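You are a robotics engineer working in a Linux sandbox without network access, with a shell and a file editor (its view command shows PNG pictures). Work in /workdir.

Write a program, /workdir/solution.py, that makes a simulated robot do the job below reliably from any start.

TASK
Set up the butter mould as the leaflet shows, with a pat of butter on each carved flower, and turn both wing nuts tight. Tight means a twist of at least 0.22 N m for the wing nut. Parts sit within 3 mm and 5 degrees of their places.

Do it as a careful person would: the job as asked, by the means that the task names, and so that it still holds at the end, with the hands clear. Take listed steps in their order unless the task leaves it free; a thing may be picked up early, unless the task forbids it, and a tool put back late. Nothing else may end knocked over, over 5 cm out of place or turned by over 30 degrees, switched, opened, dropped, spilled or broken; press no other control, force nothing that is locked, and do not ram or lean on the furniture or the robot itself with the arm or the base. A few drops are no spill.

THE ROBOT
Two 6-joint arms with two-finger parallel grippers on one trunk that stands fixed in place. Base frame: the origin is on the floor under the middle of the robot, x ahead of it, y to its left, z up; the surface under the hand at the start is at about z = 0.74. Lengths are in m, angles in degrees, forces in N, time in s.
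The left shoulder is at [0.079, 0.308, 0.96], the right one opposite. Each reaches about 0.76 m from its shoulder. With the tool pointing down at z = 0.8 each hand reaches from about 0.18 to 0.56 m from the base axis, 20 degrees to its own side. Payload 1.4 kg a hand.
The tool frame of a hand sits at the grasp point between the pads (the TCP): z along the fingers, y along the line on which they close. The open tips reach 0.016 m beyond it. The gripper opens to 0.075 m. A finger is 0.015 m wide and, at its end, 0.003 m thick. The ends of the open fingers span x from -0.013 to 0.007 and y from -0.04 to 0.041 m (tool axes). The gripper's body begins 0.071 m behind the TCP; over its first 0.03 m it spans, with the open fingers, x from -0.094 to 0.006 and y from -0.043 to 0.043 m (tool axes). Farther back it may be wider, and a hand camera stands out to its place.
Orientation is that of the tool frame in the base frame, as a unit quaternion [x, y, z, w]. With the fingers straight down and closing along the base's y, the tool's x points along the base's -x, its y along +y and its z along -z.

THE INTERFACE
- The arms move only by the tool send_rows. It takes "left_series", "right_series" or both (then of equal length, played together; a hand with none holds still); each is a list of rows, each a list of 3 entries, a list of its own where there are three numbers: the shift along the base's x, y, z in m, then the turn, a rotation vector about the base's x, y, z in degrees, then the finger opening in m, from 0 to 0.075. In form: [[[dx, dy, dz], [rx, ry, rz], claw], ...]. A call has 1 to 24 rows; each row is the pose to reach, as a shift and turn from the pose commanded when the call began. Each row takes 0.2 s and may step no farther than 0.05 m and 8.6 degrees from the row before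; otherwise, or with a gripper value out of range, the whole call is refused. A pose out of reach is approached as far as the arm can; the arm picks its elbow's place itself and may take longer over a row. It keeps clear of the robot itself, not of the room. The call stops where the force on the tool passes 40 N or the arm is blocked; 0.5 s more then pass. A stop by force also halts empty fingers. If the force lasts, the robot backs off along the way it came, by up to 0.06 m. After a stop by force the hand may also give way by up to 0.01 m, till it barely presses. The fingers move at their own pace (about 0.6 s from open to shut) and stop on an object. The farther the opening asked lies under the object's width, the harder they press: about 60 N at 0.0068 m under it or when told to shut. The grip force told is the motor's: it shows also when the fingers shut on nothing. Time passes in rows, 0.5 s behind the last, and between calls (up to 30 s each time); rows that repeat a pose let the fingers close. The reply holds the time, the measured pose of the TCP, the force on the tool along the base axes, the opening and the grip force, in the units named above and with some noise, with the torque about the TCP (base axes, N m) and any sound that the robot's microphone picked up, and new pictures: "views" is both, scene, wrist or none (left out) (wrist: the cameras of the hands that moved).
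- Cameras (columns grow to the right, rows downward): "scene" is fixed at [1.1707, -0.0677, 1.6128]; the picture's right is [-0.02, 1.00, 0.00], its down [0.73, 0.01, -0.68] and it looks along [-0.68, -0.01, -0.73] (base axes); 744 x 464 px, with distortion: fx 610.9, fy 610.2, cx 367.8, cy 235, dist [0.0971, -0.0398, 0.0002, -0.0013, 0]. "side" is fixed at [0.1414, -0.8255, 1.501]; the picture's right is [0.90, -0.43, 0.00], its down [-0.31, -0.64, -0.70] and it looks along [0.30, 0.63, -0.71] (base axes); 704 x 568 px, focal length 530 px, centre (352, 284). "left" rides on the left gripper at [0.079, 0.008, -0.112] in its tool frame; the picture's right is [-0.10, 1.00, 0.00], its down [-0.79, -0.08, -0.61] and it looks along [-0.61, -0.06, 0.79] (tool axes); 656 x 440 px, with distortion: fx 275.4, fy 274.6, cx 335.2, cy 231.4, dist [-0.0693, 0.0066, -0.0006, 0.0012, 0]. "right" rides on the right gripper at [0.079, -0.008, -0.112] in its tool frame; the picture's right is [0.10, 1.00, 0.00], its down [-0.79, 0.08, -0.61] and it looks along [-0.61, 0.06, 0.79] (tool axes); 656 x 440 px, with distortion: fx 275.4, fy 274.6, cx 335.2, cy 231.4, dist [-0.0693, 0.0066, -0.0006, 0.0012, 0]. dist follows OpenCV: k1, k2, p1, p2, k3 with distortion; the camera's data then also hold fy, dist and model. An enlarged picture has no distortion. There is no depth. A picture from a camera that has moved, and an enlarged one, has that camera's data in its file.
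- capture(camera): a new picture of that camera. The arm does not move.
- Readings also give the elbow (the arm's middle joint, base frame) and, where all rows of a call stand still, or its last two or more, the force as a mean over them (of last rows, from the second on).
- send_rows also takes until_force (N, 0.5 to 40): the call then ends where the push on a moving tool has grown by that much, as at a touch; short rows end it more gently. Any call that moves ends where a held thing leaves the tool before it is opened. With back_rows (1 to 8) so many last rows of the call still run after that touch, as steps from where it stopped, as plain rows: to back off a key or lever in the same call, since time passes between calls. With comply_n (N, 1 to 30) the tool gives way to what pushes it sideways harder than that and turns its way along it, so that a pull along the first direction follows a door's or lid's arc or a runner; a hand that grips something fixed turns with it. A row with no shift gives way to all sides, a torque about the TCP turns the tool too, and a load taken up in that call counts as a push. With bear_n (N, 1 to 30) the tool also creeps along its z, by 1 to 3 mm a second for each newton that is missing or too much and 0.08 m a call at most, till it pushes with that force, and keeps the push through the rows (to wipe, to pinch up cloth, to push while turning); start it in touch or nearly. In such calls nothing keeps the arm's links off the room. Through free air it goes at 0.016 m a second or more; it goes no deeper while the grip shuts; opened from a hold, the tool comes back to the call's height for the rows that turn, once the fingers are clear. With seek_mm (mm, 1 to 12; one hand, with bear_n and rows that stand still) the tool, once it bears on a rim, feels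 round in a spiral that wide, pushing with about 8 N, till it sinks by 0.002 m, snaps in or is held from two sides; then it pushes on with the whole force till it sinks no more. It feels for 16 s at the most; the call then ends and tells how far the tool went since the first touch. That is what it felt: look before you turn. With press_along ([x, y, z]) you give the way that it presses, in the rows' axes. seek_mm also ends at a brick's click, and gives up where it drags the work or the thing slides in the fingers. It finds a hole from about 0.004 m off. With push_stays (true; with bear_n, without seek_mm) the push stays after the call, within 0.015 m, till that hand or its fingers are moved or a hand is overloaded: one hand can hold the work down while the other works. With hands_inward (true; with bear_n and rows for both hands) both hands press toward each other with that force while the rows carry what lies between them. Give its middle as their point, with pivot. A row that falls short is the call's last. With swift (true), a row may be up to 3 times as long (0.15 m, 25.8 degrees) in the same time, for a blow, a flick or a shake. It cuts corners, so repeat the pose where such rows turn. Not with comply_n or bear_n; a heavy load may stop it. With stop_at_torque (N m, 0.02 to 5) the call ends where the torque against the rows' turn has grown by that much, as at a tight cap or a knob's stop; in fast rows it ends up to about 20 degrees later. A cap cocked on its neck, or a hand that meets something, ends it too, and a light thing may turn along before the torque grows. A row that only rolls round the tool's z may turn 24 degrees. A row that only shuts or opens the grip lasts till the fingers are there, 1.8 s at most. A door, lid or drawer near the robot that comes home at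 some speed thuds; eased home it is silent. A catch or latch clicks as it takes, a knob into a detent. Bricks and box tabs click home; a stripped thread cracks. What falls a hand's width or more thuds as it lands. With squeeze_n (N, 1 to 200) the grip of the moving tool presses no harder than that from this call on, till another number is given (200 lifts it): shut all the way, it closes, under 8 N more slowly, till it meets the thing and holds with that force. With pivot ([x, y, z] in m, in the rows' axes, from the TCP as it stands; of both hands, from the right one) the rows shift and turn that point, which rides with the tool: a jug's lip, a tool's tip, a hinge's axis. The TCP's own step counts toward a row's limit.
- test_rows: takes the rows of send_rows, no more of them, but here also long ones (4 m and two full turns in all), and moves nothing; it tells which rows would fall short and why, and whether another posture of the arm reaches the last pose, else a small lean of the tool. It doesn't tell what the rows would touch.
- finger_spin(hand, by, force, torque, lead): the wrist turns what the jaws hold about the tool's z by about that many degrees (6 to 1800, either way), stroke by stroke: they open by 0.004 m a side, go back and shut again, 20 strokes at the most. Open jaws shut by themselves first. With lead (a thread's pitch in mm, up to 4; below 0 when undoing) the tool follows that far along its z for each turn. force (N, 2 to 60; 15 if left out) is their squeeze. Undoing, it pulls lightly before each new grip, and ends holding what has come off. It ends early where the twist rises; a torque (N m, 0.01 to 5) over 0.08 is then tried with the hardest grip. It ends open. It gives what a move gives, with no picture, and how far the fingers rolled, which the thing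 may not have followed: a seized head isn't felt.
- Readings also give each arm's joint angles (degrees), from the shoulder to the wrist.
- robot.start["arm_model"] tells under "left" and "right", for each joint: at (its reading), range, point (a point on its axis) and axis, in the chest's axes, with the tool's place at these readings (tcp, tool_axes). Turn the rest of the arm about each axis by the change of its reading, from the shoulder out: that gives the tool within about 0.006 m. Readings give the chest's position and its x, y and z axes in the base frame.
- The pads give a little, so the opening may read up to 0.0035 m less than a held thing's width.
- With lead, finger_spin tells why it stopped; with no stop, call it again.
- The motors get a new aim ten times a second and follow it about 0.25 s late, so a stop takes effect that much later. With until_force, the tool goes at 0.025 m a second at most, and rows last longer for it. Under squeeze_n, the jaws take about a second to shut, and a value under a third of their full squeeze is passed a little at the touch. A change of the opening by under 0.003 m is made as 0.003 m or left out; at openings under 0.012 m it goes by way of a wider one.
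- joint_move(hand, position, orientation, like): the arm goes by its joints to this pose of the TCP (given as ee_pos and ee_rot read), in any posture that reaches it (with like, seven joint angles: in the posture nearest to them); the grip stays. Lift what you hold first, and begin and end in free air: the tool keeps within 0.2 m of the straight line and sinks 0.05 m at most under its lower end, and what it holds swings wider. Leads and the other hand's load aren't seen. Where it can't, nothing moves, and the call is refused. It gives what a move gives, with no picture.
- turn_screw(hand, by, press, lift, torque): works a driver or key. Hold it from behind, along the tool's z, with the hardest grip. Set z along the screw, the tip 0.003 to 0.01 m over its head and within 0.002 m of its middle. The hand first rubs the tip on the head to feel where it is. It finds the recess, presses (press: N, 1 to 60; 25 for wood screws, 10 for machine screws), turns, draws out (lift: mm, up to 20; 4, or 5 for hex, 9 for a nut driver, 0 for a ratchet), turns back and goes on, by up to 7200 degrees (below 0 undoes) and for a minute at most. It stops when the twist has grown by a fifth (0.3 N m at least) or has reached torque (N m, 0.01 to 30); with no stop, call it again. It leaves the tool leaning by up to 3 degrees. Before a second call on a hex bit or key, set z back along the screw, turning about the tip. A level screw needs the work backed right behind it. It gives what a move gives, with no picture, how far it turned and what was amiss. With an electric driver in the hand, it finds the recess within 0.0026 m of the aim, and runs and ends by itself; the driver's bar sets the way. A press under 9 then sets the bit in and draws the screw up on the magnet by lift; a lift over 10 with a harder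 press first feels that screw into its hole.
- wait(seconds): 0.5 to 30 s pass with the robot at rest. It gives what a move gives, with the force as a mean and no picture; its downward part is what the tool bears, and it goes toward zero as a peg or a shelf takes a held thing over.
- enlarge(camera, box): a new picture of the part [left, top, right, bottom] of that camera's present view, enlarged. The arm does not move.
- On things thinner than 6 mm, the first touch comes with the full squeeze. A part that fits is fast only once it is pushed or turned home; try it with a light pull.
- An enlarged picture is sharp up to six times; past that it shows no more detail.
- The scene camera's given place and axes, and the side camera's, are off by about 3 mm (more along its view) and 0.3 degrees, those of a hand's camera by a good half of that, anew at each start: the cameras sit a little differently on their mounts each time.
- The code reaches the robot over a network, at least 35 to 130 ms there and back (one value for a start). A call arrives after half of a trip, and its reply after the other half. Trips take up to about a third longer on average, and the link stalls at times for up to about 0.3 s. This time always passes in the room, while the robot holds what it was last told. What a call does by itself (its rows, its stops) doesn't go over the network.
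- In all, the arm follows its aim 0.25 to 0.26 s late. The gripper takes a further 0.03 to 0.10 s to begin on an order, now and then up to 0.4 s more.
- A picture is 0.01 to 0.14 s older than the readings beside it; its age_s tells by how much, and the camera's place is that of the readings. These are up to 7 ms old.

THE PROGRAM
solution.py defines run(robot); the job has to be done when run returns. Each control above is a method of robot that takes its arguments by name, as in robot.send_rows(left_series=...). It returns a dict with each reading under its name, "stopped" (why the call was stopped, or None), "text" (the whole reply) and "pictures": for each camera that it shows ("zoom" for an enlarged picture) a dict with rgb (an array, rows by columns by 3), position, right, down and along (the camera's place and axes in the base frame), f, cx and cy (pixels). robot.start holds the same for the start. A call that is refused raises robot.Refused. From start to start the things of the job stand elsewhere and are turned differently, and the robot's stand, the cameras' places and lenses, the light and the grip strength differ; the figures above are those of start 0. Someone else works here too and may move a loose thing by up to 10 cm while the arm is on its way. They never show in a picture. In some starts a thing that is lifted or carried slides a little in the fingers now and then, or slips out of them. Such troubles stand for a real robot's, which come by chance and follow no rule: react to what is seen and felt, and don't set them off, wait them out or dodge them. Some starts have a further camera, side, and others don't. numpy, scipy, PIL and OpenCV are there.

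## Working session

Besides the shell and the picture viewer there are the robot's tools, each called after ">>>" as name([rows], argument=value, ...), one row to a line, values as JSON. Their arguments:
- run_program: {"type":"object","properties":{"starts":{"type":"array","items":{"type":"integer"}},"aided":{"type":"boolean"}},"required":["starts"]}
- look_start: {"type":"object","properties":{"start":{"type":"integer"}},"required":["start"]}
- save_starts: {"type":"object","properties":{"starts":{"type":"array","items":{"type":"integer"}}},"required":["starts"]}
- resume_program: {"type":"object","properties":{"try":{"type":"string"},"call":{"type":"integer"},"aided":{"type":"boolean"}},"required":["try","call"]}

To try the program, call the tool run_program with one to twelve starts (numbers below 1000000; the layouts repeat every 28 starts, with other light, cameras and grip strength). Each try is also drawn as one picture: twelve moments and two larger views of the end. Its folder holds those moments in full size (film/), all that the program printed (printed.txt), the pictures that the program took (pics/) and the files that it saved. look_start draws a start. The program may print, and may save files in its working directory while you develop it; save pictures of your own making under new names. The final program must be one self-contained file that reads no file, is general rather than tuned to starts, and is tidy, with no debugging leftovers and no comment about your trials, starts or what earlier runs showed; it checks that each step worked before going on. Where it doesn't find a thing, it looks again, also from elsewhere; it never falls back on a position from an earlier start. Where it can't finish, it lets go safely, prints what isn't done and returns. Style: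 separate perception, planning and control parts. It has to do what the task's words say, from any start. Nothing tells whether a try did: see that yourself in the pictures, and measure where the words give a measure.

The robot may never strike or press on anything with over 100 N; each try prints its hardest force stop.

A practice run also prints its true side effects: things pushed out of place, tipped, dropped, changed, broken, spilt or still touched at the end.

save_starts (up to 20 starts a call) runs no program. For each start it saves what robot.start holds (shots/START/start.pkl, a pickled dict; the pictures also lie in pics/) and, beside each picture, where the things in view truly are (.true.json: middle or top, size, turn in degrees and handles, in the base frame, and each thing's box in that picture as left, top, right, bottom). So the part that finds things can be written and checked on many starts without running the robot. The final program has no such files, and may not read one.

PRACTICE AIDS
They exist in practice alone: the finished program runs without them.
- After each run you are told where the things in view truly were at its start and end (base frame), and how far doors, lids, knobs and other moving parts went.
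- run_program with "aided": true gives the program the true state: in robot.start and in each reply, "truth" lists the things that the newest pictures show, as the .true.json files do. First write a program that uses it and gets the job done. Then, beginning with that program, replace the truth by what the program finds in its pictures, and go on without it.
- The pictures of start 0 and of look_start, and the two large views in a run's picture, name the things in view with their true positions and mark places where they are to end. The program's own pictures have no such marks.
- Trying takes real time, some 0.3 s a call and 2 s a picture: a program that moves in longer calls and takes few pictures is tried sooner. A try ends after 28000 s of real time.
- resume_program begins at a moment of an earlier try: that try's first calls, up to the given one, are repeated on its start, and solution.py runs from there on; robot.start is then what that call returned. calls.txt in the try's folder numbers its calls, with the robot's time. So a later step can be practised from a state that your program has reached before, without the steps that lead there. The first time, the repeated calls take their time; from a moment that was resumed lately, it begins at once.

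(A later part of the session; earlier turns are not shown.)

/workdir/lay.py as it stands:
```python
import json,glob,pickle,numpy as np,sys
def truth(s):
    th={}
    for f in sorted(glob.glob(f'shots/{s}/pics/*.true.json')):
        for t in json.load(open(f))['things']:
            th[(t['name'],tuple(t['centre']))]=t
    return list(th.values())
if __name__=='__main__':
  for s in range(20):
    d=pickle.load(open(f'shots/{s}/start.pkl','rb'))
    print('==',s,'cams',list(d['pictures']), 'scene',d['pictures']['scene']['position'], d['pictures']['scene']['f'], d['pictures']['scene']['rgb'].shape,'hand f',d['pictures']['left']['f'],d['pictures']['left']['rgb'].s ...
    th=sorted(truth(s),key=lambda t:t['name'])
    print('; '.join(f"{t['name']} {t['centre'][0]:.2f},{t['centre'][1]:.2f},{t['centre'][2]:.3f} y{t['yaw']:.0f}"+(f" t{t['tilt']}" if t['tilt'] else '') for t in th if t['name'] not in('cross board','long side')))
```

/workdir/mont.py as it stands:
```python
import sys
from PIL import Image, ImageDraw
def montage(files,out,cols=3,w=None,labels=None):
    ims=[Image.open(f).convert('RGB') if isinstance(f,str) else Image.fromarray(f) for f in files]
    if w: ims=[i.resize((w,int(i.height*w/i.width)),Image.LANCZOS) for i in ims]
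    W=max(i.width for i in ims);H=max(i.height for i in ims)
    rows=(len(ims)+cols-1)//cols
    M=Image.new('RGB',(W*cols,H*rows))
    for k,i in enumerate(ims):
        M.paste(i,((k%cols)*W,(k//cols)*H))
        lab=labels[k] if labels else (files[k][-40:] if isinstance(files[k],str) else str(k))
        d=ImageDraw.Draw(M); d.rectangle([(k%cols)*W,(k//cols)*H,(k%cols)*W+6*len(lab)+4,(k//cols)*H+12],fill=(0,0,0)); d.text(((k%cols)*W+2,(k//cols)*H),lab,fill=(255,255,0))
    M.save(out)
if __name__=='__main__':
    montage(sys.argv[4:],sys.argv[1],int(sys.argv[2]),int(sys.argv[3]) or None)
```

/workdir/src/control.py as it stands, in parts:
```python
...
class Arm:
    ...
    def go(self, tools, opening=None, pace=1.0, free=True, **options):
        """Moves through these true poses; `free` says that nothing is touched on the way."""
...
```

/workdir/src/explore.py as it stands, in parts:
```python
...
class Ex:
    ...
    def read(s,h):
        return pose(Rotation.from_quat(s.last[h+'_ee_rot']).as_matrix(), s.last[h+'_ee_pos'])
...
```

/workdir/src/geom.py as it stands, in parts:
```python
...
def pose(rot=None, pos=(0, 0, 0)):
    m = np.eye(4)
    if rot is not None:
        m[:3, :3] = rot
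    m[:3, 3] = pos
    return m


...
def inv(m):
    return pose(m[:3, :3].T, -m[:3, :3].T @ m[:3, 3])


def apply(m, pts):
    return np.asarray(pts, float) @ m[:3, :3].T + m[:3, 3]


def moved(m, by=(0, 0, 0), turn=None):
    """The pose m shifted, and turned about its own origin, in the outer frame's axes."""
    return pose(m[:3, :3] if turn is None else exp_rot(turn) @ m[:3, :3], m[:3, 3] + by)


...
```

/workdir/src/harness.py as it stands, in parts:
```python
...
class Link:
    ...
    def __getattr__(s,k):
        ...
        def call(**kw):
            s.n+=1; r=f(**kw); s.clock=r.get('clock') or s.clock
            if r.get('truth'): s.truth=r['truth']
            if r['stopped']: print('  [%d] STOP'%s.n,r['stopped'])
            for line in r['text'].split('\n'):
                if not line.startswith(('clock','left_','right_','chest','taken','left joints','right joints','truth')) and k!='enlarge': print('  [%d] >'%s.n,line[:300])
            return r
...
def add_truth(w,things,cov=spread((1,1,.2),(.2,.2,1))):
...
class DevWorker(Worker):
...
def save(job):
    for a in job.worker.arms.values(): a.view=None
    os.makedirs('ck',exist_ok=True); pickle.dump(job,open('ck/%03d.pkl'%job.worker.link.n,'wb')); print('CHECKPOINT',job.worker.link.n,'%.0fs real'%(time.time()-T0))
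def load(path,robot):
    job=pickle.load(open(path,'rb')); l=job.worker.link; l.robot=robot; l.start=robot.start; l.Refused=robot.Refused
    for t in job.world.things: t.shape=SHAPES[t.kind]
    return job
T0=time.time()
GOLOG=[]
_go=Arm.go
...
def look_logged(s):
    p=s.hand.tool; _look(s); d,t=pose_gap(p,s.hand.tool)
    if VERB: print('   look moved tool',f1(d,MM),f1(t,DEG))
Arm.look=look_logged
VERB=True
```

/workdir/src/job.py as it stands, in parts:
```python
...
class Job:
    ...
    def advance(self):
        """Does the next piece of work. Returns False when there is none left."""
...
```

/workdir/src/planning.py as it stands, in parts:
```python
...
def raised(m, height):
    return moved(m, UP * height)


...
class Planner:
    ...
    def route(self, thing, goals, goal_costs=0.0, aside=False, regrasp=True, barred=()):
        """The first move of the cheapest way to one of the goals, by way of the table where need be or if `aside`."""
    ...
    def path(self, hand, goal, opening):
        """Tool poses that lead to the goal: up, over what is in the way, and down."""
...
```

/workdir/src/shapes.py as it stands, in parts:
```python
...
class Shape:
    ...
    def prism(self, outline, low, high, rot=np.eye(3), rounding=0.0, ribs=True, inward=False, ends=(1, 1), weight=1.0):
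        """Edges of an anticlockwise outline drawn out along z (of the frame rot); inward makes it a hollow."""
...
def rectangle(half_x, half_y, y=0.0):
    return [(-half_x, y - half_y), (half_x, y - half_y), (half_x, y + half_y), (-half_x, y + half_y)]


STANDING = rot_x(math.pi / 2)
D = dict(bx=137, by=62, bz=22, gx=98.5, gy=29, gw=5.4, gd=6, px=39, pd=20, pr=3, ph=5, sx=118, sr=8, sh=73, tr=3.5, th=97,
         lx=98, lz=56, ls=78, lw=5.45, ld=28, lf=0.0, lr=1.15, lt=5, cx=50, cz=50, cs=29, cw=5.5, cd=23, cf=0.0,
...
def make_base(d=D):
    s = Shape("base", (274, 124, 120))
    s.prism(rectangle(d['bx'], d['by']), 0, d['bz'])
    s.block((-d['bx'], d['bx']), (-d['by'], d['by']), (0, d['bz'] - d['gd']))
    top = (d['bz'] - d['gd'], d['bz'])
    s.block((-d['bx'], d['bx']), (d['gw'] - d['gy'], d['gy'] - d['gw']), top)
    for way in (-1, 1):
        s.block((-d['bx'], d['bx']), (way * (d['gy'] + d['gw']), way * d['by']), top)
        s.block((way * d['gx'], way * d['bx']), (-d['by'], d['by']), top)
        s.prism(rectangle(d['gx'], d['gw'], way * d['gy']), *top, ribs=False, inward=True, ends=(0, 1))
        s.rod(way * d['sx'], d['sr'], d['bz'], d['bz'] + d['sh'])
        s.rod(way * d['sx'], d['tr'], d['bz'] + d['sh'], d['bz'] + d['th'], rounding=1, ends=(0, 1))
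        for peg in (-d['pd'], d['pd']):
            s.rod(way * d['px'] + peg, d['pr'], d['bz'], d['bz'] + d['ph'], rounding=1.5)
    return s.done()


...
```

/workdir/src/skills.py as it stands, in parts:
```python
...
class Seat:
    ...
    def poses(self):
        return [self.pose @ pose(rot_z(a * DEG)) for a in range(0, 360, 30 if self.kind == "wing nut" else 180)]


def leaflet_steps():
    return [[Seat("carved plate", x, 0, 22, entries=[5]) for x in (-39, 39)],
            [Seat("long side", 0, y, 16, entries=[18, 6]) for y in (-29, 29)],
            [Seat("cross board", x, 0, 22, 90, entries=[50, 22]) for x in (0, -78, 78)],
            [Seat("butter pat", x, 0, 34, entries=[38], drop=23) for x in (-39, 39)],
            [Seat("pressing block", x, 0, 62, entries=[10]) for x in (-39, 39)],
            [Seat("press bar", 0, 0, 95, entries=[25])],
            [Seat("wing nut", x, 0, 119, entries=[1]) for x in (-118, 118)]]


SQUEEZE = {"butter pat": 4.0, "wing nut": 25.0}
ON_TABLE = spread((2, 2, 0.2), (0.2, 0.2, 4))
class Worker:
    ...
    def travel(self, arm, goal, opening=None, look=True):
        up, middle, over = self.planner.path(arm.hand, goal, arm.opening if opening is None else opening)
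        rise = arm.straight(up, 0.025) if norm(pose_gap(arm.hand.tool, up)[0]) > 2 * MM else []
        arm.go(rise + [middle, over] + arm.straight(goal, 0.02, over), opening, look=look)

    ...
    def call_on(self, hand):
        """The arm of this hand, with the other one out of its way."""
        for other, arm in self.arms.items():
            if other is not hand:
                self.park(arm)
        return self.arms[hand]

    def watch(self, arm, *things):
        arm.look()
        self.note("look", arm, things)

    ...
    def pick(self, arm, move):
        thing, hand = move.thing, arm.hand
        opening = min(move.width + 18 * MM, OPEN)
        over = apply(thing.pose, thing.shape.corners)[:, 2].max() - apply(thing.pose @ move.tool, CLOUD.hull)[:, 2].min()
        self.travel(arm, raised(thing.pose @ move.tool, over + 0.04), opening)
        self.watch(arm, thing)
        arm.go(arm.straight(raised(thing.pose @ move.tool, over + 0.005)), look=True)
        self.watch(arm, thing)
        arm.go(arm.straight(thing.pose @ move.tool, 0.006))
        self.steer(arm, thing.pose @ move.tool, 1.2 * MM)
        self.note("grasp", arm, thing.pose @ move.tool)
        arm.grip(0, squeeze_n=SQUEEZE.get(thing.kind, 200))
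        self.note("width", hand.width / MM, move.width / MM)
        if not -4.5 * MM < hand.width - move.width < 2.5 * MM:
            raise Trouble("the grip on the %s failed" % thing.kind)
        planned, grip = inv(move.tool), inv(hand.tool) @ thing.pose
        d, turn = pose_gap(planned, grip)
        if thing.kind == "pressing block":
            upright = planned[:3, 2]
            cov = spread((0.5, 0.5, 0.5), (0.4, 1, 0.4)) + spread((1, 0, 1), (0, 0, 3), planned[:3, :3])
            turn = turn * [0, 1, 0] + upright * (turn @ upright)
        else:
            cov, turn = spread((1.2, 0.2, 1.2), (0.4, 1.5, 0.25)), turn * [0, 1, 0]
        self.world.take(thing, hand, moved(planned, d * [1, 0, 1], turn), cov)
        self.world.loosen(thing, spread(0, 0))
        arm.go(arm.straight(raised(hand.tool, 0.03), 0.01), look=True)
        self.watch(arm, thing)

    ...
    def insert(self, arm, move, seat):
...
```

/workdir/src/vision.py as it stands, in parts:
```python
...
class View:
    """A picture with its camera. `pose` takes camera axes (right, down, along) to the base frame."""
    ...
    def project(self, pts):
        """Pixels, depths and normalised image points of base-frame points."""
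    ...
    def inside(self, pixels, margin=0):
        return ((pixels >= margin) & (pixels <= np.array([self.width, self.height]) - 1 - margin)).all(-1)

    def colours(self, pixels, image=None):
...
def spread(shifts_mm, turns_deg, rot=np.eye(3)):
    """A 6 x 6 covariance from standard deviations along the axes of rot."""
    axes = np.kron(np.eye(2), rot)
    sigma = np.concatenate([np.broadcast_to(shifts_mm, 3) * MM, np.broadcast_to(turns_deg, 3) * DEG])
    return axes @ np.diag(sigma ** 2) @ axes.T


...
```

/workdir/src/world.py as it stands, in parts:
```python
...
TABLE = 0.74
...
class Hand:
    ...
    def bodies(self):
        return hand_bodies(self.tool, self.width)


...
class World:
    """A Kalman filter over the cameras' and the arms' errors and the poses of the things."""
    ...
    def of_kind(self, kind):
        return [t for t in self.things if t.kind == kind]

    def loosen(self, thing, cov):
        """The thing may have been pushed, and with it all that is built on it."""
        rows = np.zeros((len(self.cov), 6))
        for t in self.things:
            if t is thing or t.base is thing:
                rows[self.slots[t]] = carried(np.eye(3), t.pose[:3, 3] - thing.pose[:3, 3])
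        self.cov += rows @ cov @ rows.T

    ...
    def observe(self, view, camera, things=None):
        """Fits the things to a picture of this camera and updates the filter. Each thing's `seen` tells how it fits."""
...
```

View /workdir/v/m.png

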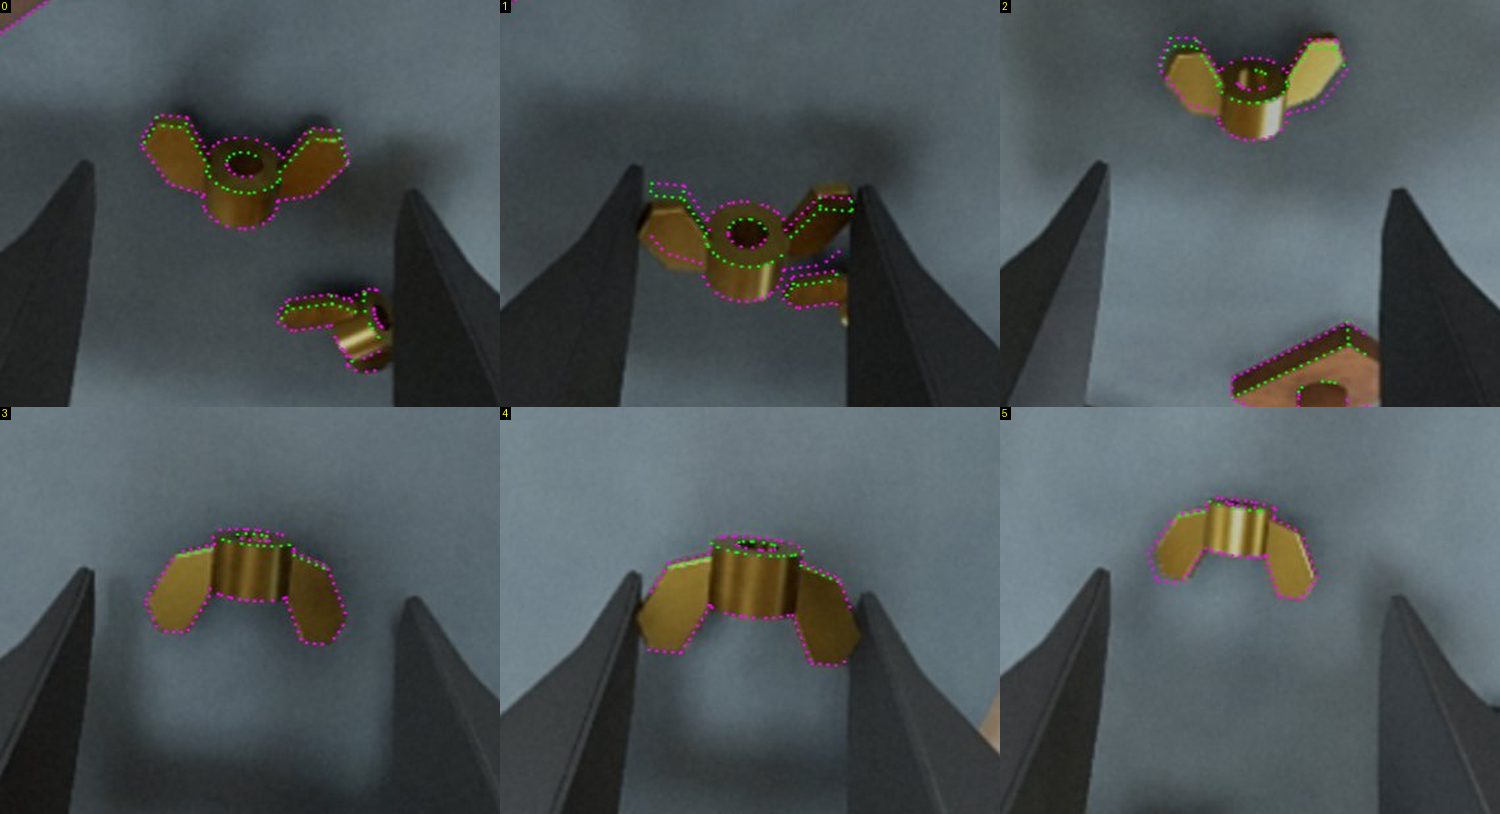

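```bash
cd /workdir; python - <<'E'
s=open('src/shapes.py').read()
s=s.replace("bz=22,","bz=24,").replace("tr=3.5, th=97","tr=4, th=96").replace("s.prism(rectangle(d['bx'], d['by']), 0, d['bz'])","s.prism(rectangle(d['bx'], d['by']), 2, d['bz'])").replace("(-d['by'], d['by']), (0, d['bz'] - d['gd']))","(-d['by'], d['by']), (2, d['bz'] - d['gd']))")
open('src/shapes.py','w').write(s)
s=open('src/skills.py').read()
s=s.replace("x, 0, 22, entries=[5]","x, 0, 24, entries=[5]").replace("0, y, 16,","0, y, 18,").replace("x, 0, 22, 90","x, 0, 24, 90").replace("x, 0, 34,","x, 0, 36,").replace("x, 0, 62,","x, 0, 64,").replace("0, 0, 95, entries=[25]","0, 0, 97, entries=[23]").replace("x, 0, 119,","x, 0, 120,")
s=s.replace('''        else:
            cov, turn = spread((1.2''','''        elif thing.kind == "wing nut":
            cov, turn = spread((1.5, 0.7, 1.5), 9), turn * [0, 1, 0]
        else:
            cov, turn = spread((1.2''').replace("        self.world.loosen(thing, spread(0, 0))\n","").replace('"wing nut": 25.0','"wing nut": 12.0')
open('src/skills.py','w').write(s)
s=open('src/harness.py').read()
s=s.replace('''    if VERB: print('   look moved''','''    LOOKLOG.append(dict(n=s.link.n,arm=s.name,q=s.hand.joints.copy(),reading=s.hand.reading.copy(),tool=s.hand.tool,before=p,err=s.hand.error.copy(),held=[t.kind for t in s.world.things if t.holder is s.hand],pts=sum(t.seen[1] for t in s.world.things if t.seen[0]>.6 and not t.holder)))
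    pickle.dump(LOOKLOG,open('look.pkl','wb'))
    if VERB: print('   look moved''').replace("GOLOG=[]","GOLOG=[]; LOOKLOG=[]").replace("VERB=True","VERB=False")
s=s.replace("            if r.get('truth'): s.truth=r['truth']\n","            if r.get('truth'): s.truth=r['truth']\n            if REC: os.makedirs('rec',exist_ok=True); pickle.dump((k,kw,r),open('rec/%03d.pkl'%s.n,'wb'))\n")+"REC=True\n"
open('src/harness.py','w').write(s)
E
cat > solution.py <<'E'
import sys; sys.path.insert(0,'/workdir/src')
from harness import *
def run(robot):
    pickle.dump(robot.start,open('start.pkl','wb'))
    link=Link(robot); w=World(robot.start); fl=add_truth(w,robot.start['truth'])
    for h,H in w.hands.items(): w.observe(View(robot.start['pictures'][h]),H)
    job=Job(DevWorker(link,w,Planner(w,fl)))
    for i in range(5):
        job.advance(); save(job)
    W=job.worker; seat=job.steps[1][0]; t=w.of_kind('long side')[0]
    move=job.route(t,[seat],W.base.pose); arm=W.call_on(move.hand)
    for rep in range(2):
        for where in (t.pose,W.base.pose@seat.poses()[move.goal]):
            T=raised(where@move.tool,.07); W.travel(arm,T); W.watch(arm)
            for d in ((0,.012,0),(0,-.012,0),(.012,0,0),(-.012,0,0)):
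                arm.go([moved(T,d),T],pace=.3,look=True); W.watch(arm)
    W.pick(arm,move); job.move=move
    W.travel(arm,W.base.pose@raised(seat.poses()[move.goal],.04)@inv(t.grip)); W.watch(arm,t)
    save(job)
E
```

```text
(no output)
```

>>> run_program(starts=[3], aided=true)

```text
start 3: the program crashed; ended at 106 s after 43 calls; force stops 0; side effects: none; picture: runs/010_start3/film.png
truly, at the start (base frame, m): mould base middle [0.481, -0.015, 0.8], turned -87.0 degrees; long side middle [0.375, 0.405, 0.776], turned -9.0 degrees; long side middle [0.367, 0.355, 0.776], turned -9.0 degrees; cross board middle [0.36, 0.306, 0.773], turned -9.0 degrees; cross board middle [0.352, 0.256, 0.773], turned -9.0 degrees; cross board middle [0.345, 0.207, 0.773], turned -9.0 degrees; carved plate middle [0.542, 0.42, 0.746], turned -51.0 degrees; butter pat middle [0.366, -0.286, 0.762], turned -1.0 degrees; pressing block middle [0.528, 0.28, 0.756], turned -10.0 degrees; carved plate middle [0.518, -0.24, 0.746], turned 33.0 degrees; butter pat middle [0.365, -0.372, 0.762], turned -1.0 degrees; pressing block middle [0.595, -0.492, 0.756], turned -109.0 degrees; press bar middle [0.259, -0.282, 0.747], turned -98.0 degrees; wing nut middle [0.358, 0.015, 0.749], turned 55.0 degrees; wing nut middle [0.284, 0.021, 0.749], turned -166.0 degrees; board stand middle [0.36, 0.306, 0.75], turned -99.0 degrees
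truly, at the end (base frame, m): mould base middle [0.372, -0.015, 0.8], turned -82.0 degrees; long side middle [0.375, 0.405, 0.776], turned -9.0 degrees; long side middle [0.367, 0.355, 0.776], turned -9.0 degrees; cross board middle [0.36, 0.306, 0.773], turned -9.0 degrees; cross board middle [0.352, 0.256, 0.773], turned -9.0 degrees; cross board middle [0.345, 0.207, 0.773], turned -9.0 degrees; carved plate middle [0.578, 0.375, 0.746], turned -48.0 degrees; butter pat middle [0.366, -0.286, 0.762], turned -1.0 degrees; pressing block middle [0.528, 0.28, 0.756], turned -10.0 degrees; carved plate middle [0.518, -0.24, 0.746], turned 33.0 degrees; butter pat middle [0.365, -0.372, 0.762], turned -1.0 degrees; pressing block middle [0.595, -0.492, 0.756], turned -109.0 degrees; press bar middle [0.259, -0.282, 0.747], turned -98.0 degrees; wing nut middle [0.503, -0.36, 0.749], turned -167.0 degrees; wing nut middle [0.48, -0.465, 0.749], turned -41.0 degrees; board stand middle [0.36, 0.306, 0.75], turned -99.0 degrees
[0 0s] === move wing nut right cost 6.5 lean 0 w 46 [349.1 21.5 749.0] -> [503.9 -370.8 749.0] None
[2 9s] look r wing  0.97/78 | bad: []
[3 11s] look r wing  0.96/91 | bad: []
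[4 13s] grasp miss [0.3 -0.4 -0.2] [0.3 0.1 -0.1]
[5 15s] width 43.8 46.0
[6 17s] look r wing  0.98/94 | bad: []
[8 26s] look r wing  0.99/92 | bad: []
[11 30s] look r wing  0.54/74 | bad: ['wing ']
CHECKPOINT 11 29s real
[11 30s] === move wing nut right cost 6.8 lean -15 w 46 [287.1 9.7 749.1] -> [487.4 -451.2 749.0] None
[13 39s] look r wing  0.93/63 | bad: []
[14 41s] look r wing  0.93/89 | bad: []
[15 42s] grasp miss [1.0 -0.6 -0.2] [-0.3 -0.2 0.1]
[16 45s] width 45.1 46.0
[17 46s] look r wing  0.97/83 | bad: []
[19 56s] look r wing  0.94/85 | bad: []
[22 61s] look r wing  0.84/65 | bad: []
CHECKPOINT 22 54s real
[23 65s] look l base 0.87/485 | bad: ['wing ']
[25 72s] look r base 0.91/511 | bad: []
[28 78s] width 15.7 16
[30 82s] width 15.7 16
[31 85s] base [371.5 -16.8 740.0] -82.0 site [365.0 -15.0 740.0] -80.0 0.0
[34 89s] look l base 0.85/439 | bad: []
[35 92s] look r base 0.94/509 | bad: ['wing ']
CHECKPOINT 35 82s real
[35 92s] === move carved plate left cost 0.0 lean 10 w 46 [541.7 419.8 740.0] -> [366.6 24.4 764.0] 0
[37 98s] look l carve 0.97/114 | bad: []
[38 100s] look l carve 0.13/131 | bad: ['carve']
[42 105s] grasp miss [0.7 -0.0 0.4] [-0.1 -0.1 0.1]
[43 106s] width 0.0 46.0
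Traceback (most recent call last):
  File "solution.py", line 9, in run
    job.advance(); save(job)
    ~~~~~~~~~~~^^
  File "/workdir/src/job.py", line 46, in advance
    self.worker.pick(arm, move)
    ~~~~~~~~~~~~~~~~^^^^^^^^^^^
  File "/workdir/src/skills.py", line 88, in pick
    raise Trouble("the grip on the %s failed" % thing.kind)
skills.Trouble: the grip on the carved plate failed
```

```bash
cd /workdir; cat > t_col.py <<'E'
import sys; sys.path.insert(0,'src')
from harness import *
from lay import truth
from mont import montage
def sil(v,b):
    m=np.zeros((v.height,v.width),np.uint8)
    for _,c in b.shape.solids:
        px,d,_=v.project(apply(b.pose,c))
        if d.min()>.02: cv2.fillConvexPoly(m,cv2.convexHull(np.rint(px*8).astype(np.int32)),1,8,3)
    return m
data={}; mats=[]
for s in range(20):
    st=pickle.load(open(f'shots/{s}/start.pkl','rb')); w=World(st); add_truth(w,truth(s))
    for name,cam in {**w.cameras,**w.hands}.items():
        v=View(st['pictures'][name]); w.observe(v,cam); v.pose=cam.pose
        g=np.mgrid[.3:.6:.01,-.45:.4:.01].reshape(2,-1).T; px,d,_=v.project(np.column_stack([g,np.full(len(g),TABLE)])); ok=v.inside(px,2)&(d>.05)
        c=v.colours(px[ok]); L=np.log(c+8); cool=L[:,2]-L[:,0]; br=L.mean(1)
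        sel=(cool>np.percentile(cool,55))&(br>np.percentile(br,35)); mat=np.median(c[sel],0); mats.append((s,name,mat))
        F=np.log((v.smooth+8)/(mat+8)); F=np.stack([F[...,0]-F[...,2],F[...,1]-(F[...,0]+F[...,2])/2,F.mean(2)],-1)
        order=sorted(w.things,key=lambda t:t.pose[2,3]+(t.kind=='long side')*.001); lab=np.zeros((v.height,v.width),np.uint8)
        for i,t in enumerate(order): lab[sil(v,t)>0]=i+1
        for h in w.hands.values():
            for b in h.bodies(): lab[sil(v,b)>0]=0
        for i,t in enumerate(order):
            m=cv2.erode((lab==i+1).astype(np.uint8),np.ones((3,3),np.uint8))>0
            if t.seen[0]>.8 and m.sum()>30: f=F[m]; data.setdefault(t.kind,[]).append(f[np.random.randint(len(f),size=120)])
        f=v.colours(px[ok],F.astype(np.float32)); data.setdefault('table',[]).append(f[np.random.randint(len(f),size=300)])
pickle.dump(data,open('v/col.pkl','wb'))
np.set_printoptions(precision=2)
ims=[]
for k,d in data.items():
    a=np.vstack(d); print(k,len(d),'warm',np.percentile(a[:,0],[5,25,50,75,95]),'green',np.percentile(a[:,1],[5,25,50,75,95]),'br',np.percentile(a[:,2],[5,50,95]))
    im=[]
    for j,(lo,hi) in ((1,(-.4,.6)),(2,(-1.8,.9))):
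        h=np.histogram2d(a[:,j],a[:,0],bins=(60,100),range=((lo,hi),(-.3,1.9)))[0][::-1]; h=255-255*(h/np.percentile(h[h>0],98)).clip(0,1)**.5
        h=cv2.resize(h.astype(np.uint8),None,fx=2.5,fy=2.5,interpolation=0); h=np.dstack([h]*3); x0=int(.3/2.2*250); h[:,x0]=(255,0,0); h[:,x0+int(250/2.2)]=(255,180,180); h[int(hi/(hi-lo)*150)]=(255,0,0); im.append(h)
    ims.append(np.vstack(im))
montage(ims,'v/m.png',6,labels=list(data))
print(np.array([m for _,_,m in mats]).round().astype(int)[::5].tolist())
E
time python t_col.py
```

```text
slate 69 warm [-0.01  0.04  0.06  0.07  0.11] green [-0.03 -0.02 -0.02 -0.01 -0.  ] br [-1.06 -0.5  -0.31]
board stand 74 warm [0.02 0.08 0.12 0.16 0.29] green [0.15 0.21 0.25 0.28 0.33] br [-1.46 -0.91 -0.59]
press bar 66 warm [0.27 0.46 0.57 0.64 0.74] green [-0.06 -0.05 -0.04 -0.03 -0.02] br [-1.19 -0.49 -0.22]
carved plate 101 warm [0.22 0.32 0.39 0.46 0.56] green [0.02 0.04 0.05 0.06 0.08] br [-0.46  0.23  0.37]
pressing block 123 warm [0.58 0.82 0.9  0.97 1.16] green [-0.05 -0.04 -0.02 -0.01  0.01] br [-1.03 -0.3  -0.1 ]
base 74 warm [0.22 0.45 0.53 0.59 0.67] green [-0.06 -0.05 -0.04 -0.04 -0.02] br [-1.22 -0.47 -0.23]
butter pat 122 warm [0.26 0.42 0.57 0.75 0.94] green [0.05 0.12 0.17 0.21 0.25] br [-0.71  0.22  0.36]
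cross board 209 warm [0.47 0.65 0.78 0.87 0.96] green [0.02 0.04 0.06 0.07 0.11] br [-1.04 -0.53  0.13]
long side 129 warm [0.47 0.65 0.78 0.87 0.95] green [0.01 0.04 0.05 0.06 0.08] br [-0.88 -0.43  0.13]
wing nut 135 warm [0.26 0.66 0.88 1.08 1.31] green [0.03 0.12 0.18 0.23 0.3 ] br [-0.97 -0.32  0.27]
table 80 warm [-0.01  0.    0.05  0.38  0.82] green [-0.05 -0.02 -0.    0.    0.13] br [-1.07 -0.13  0.16]
[[155, 171, 180], [166, 180, 185], [181, 203, 208], [109, 124, 131], [129, 138, 141], [178, 184, 179], [149, 159, 159], [139, 155, 159], [158, 175, 185], [147, 157, 160], [160, 173, 175], [197, 212, 212], [142, 153, 162], [118, 132, 137], [132, 144, 148], [155, 160, 162]]
real	0m32.274s
user	0m55.523s
sys	0m0.563s
```

View /workdir/v/m.png

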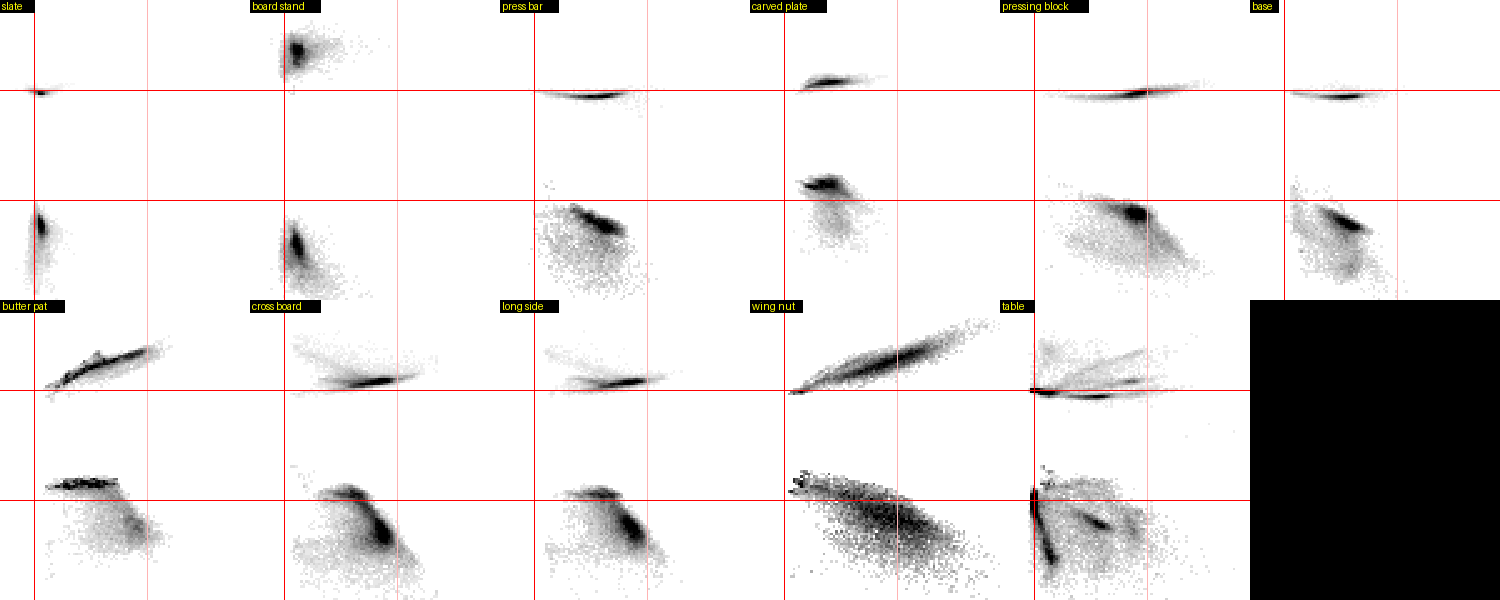

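```bash
cd /workdir; ls; wc -l src/*.py; cat solution.py
```

```text
dev.py
lay.py
mont.py
pics
runs
shots
solution.py
src
start0
t_col.py
t_dim.py
t_dims.py
t_err.py
t_fing.py
t_fing2.py
t_fit.py
t_kin.py
t_plan.py
topdown.py
v
  118 src/control.py
   51 src/explore.py
   88 src/geom.py
   98 src/harness.py
   51 src/job.py
   70 src/kin.py
  330 src/planning.py
  207 src/shapes.py
  207 src/skills.py
  289 src/vision.py
  312 src/world.py
 1821 total
import sys; sys.path.insert(0,'/workdir/src')
from harness import *
def run(robot):
    pickle.dump(robot.start,open('start.pkl','wb'))
    link=Link(robot); w=World(robot.start); fl=add_truth(w,robot.start['truth'])
    for h,H in w.hands.items(): w.observe(View(robot.start['pictures'][h]),H)
    job=Job(DevWorker(link,w,Planner(w,fl)))
    for i in range(5):
        job.advance(); save(job)
    W=job.worker; seat=job.steps[1][0]; t=w.of_kind('long side')[0]
    move=job.route(t,[seat],W.base.pose); arm=W.call_on(move.hand)
    for rep in range(2):
        for where in (t.pose,W.base.pose@seat.poses()[move.goal]):
            T=raised(where@move.tool,.07); W.travel(arm,T); W.watch(arm)
            for d in ((0,.012,0),(0,-.012,0),(.012,0,0),(-.012,0,0)):
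                arm.go([moved(T,d),T],pace=.3,look=True); W.watch(arm)
    W.pick(arm,move); job.move=move
    W.travel(arm,W.base.pose@raised(seat.poses()[move.goal],.04)@inv(t.grip)); W.watch(arm,t)
    save(job)
```

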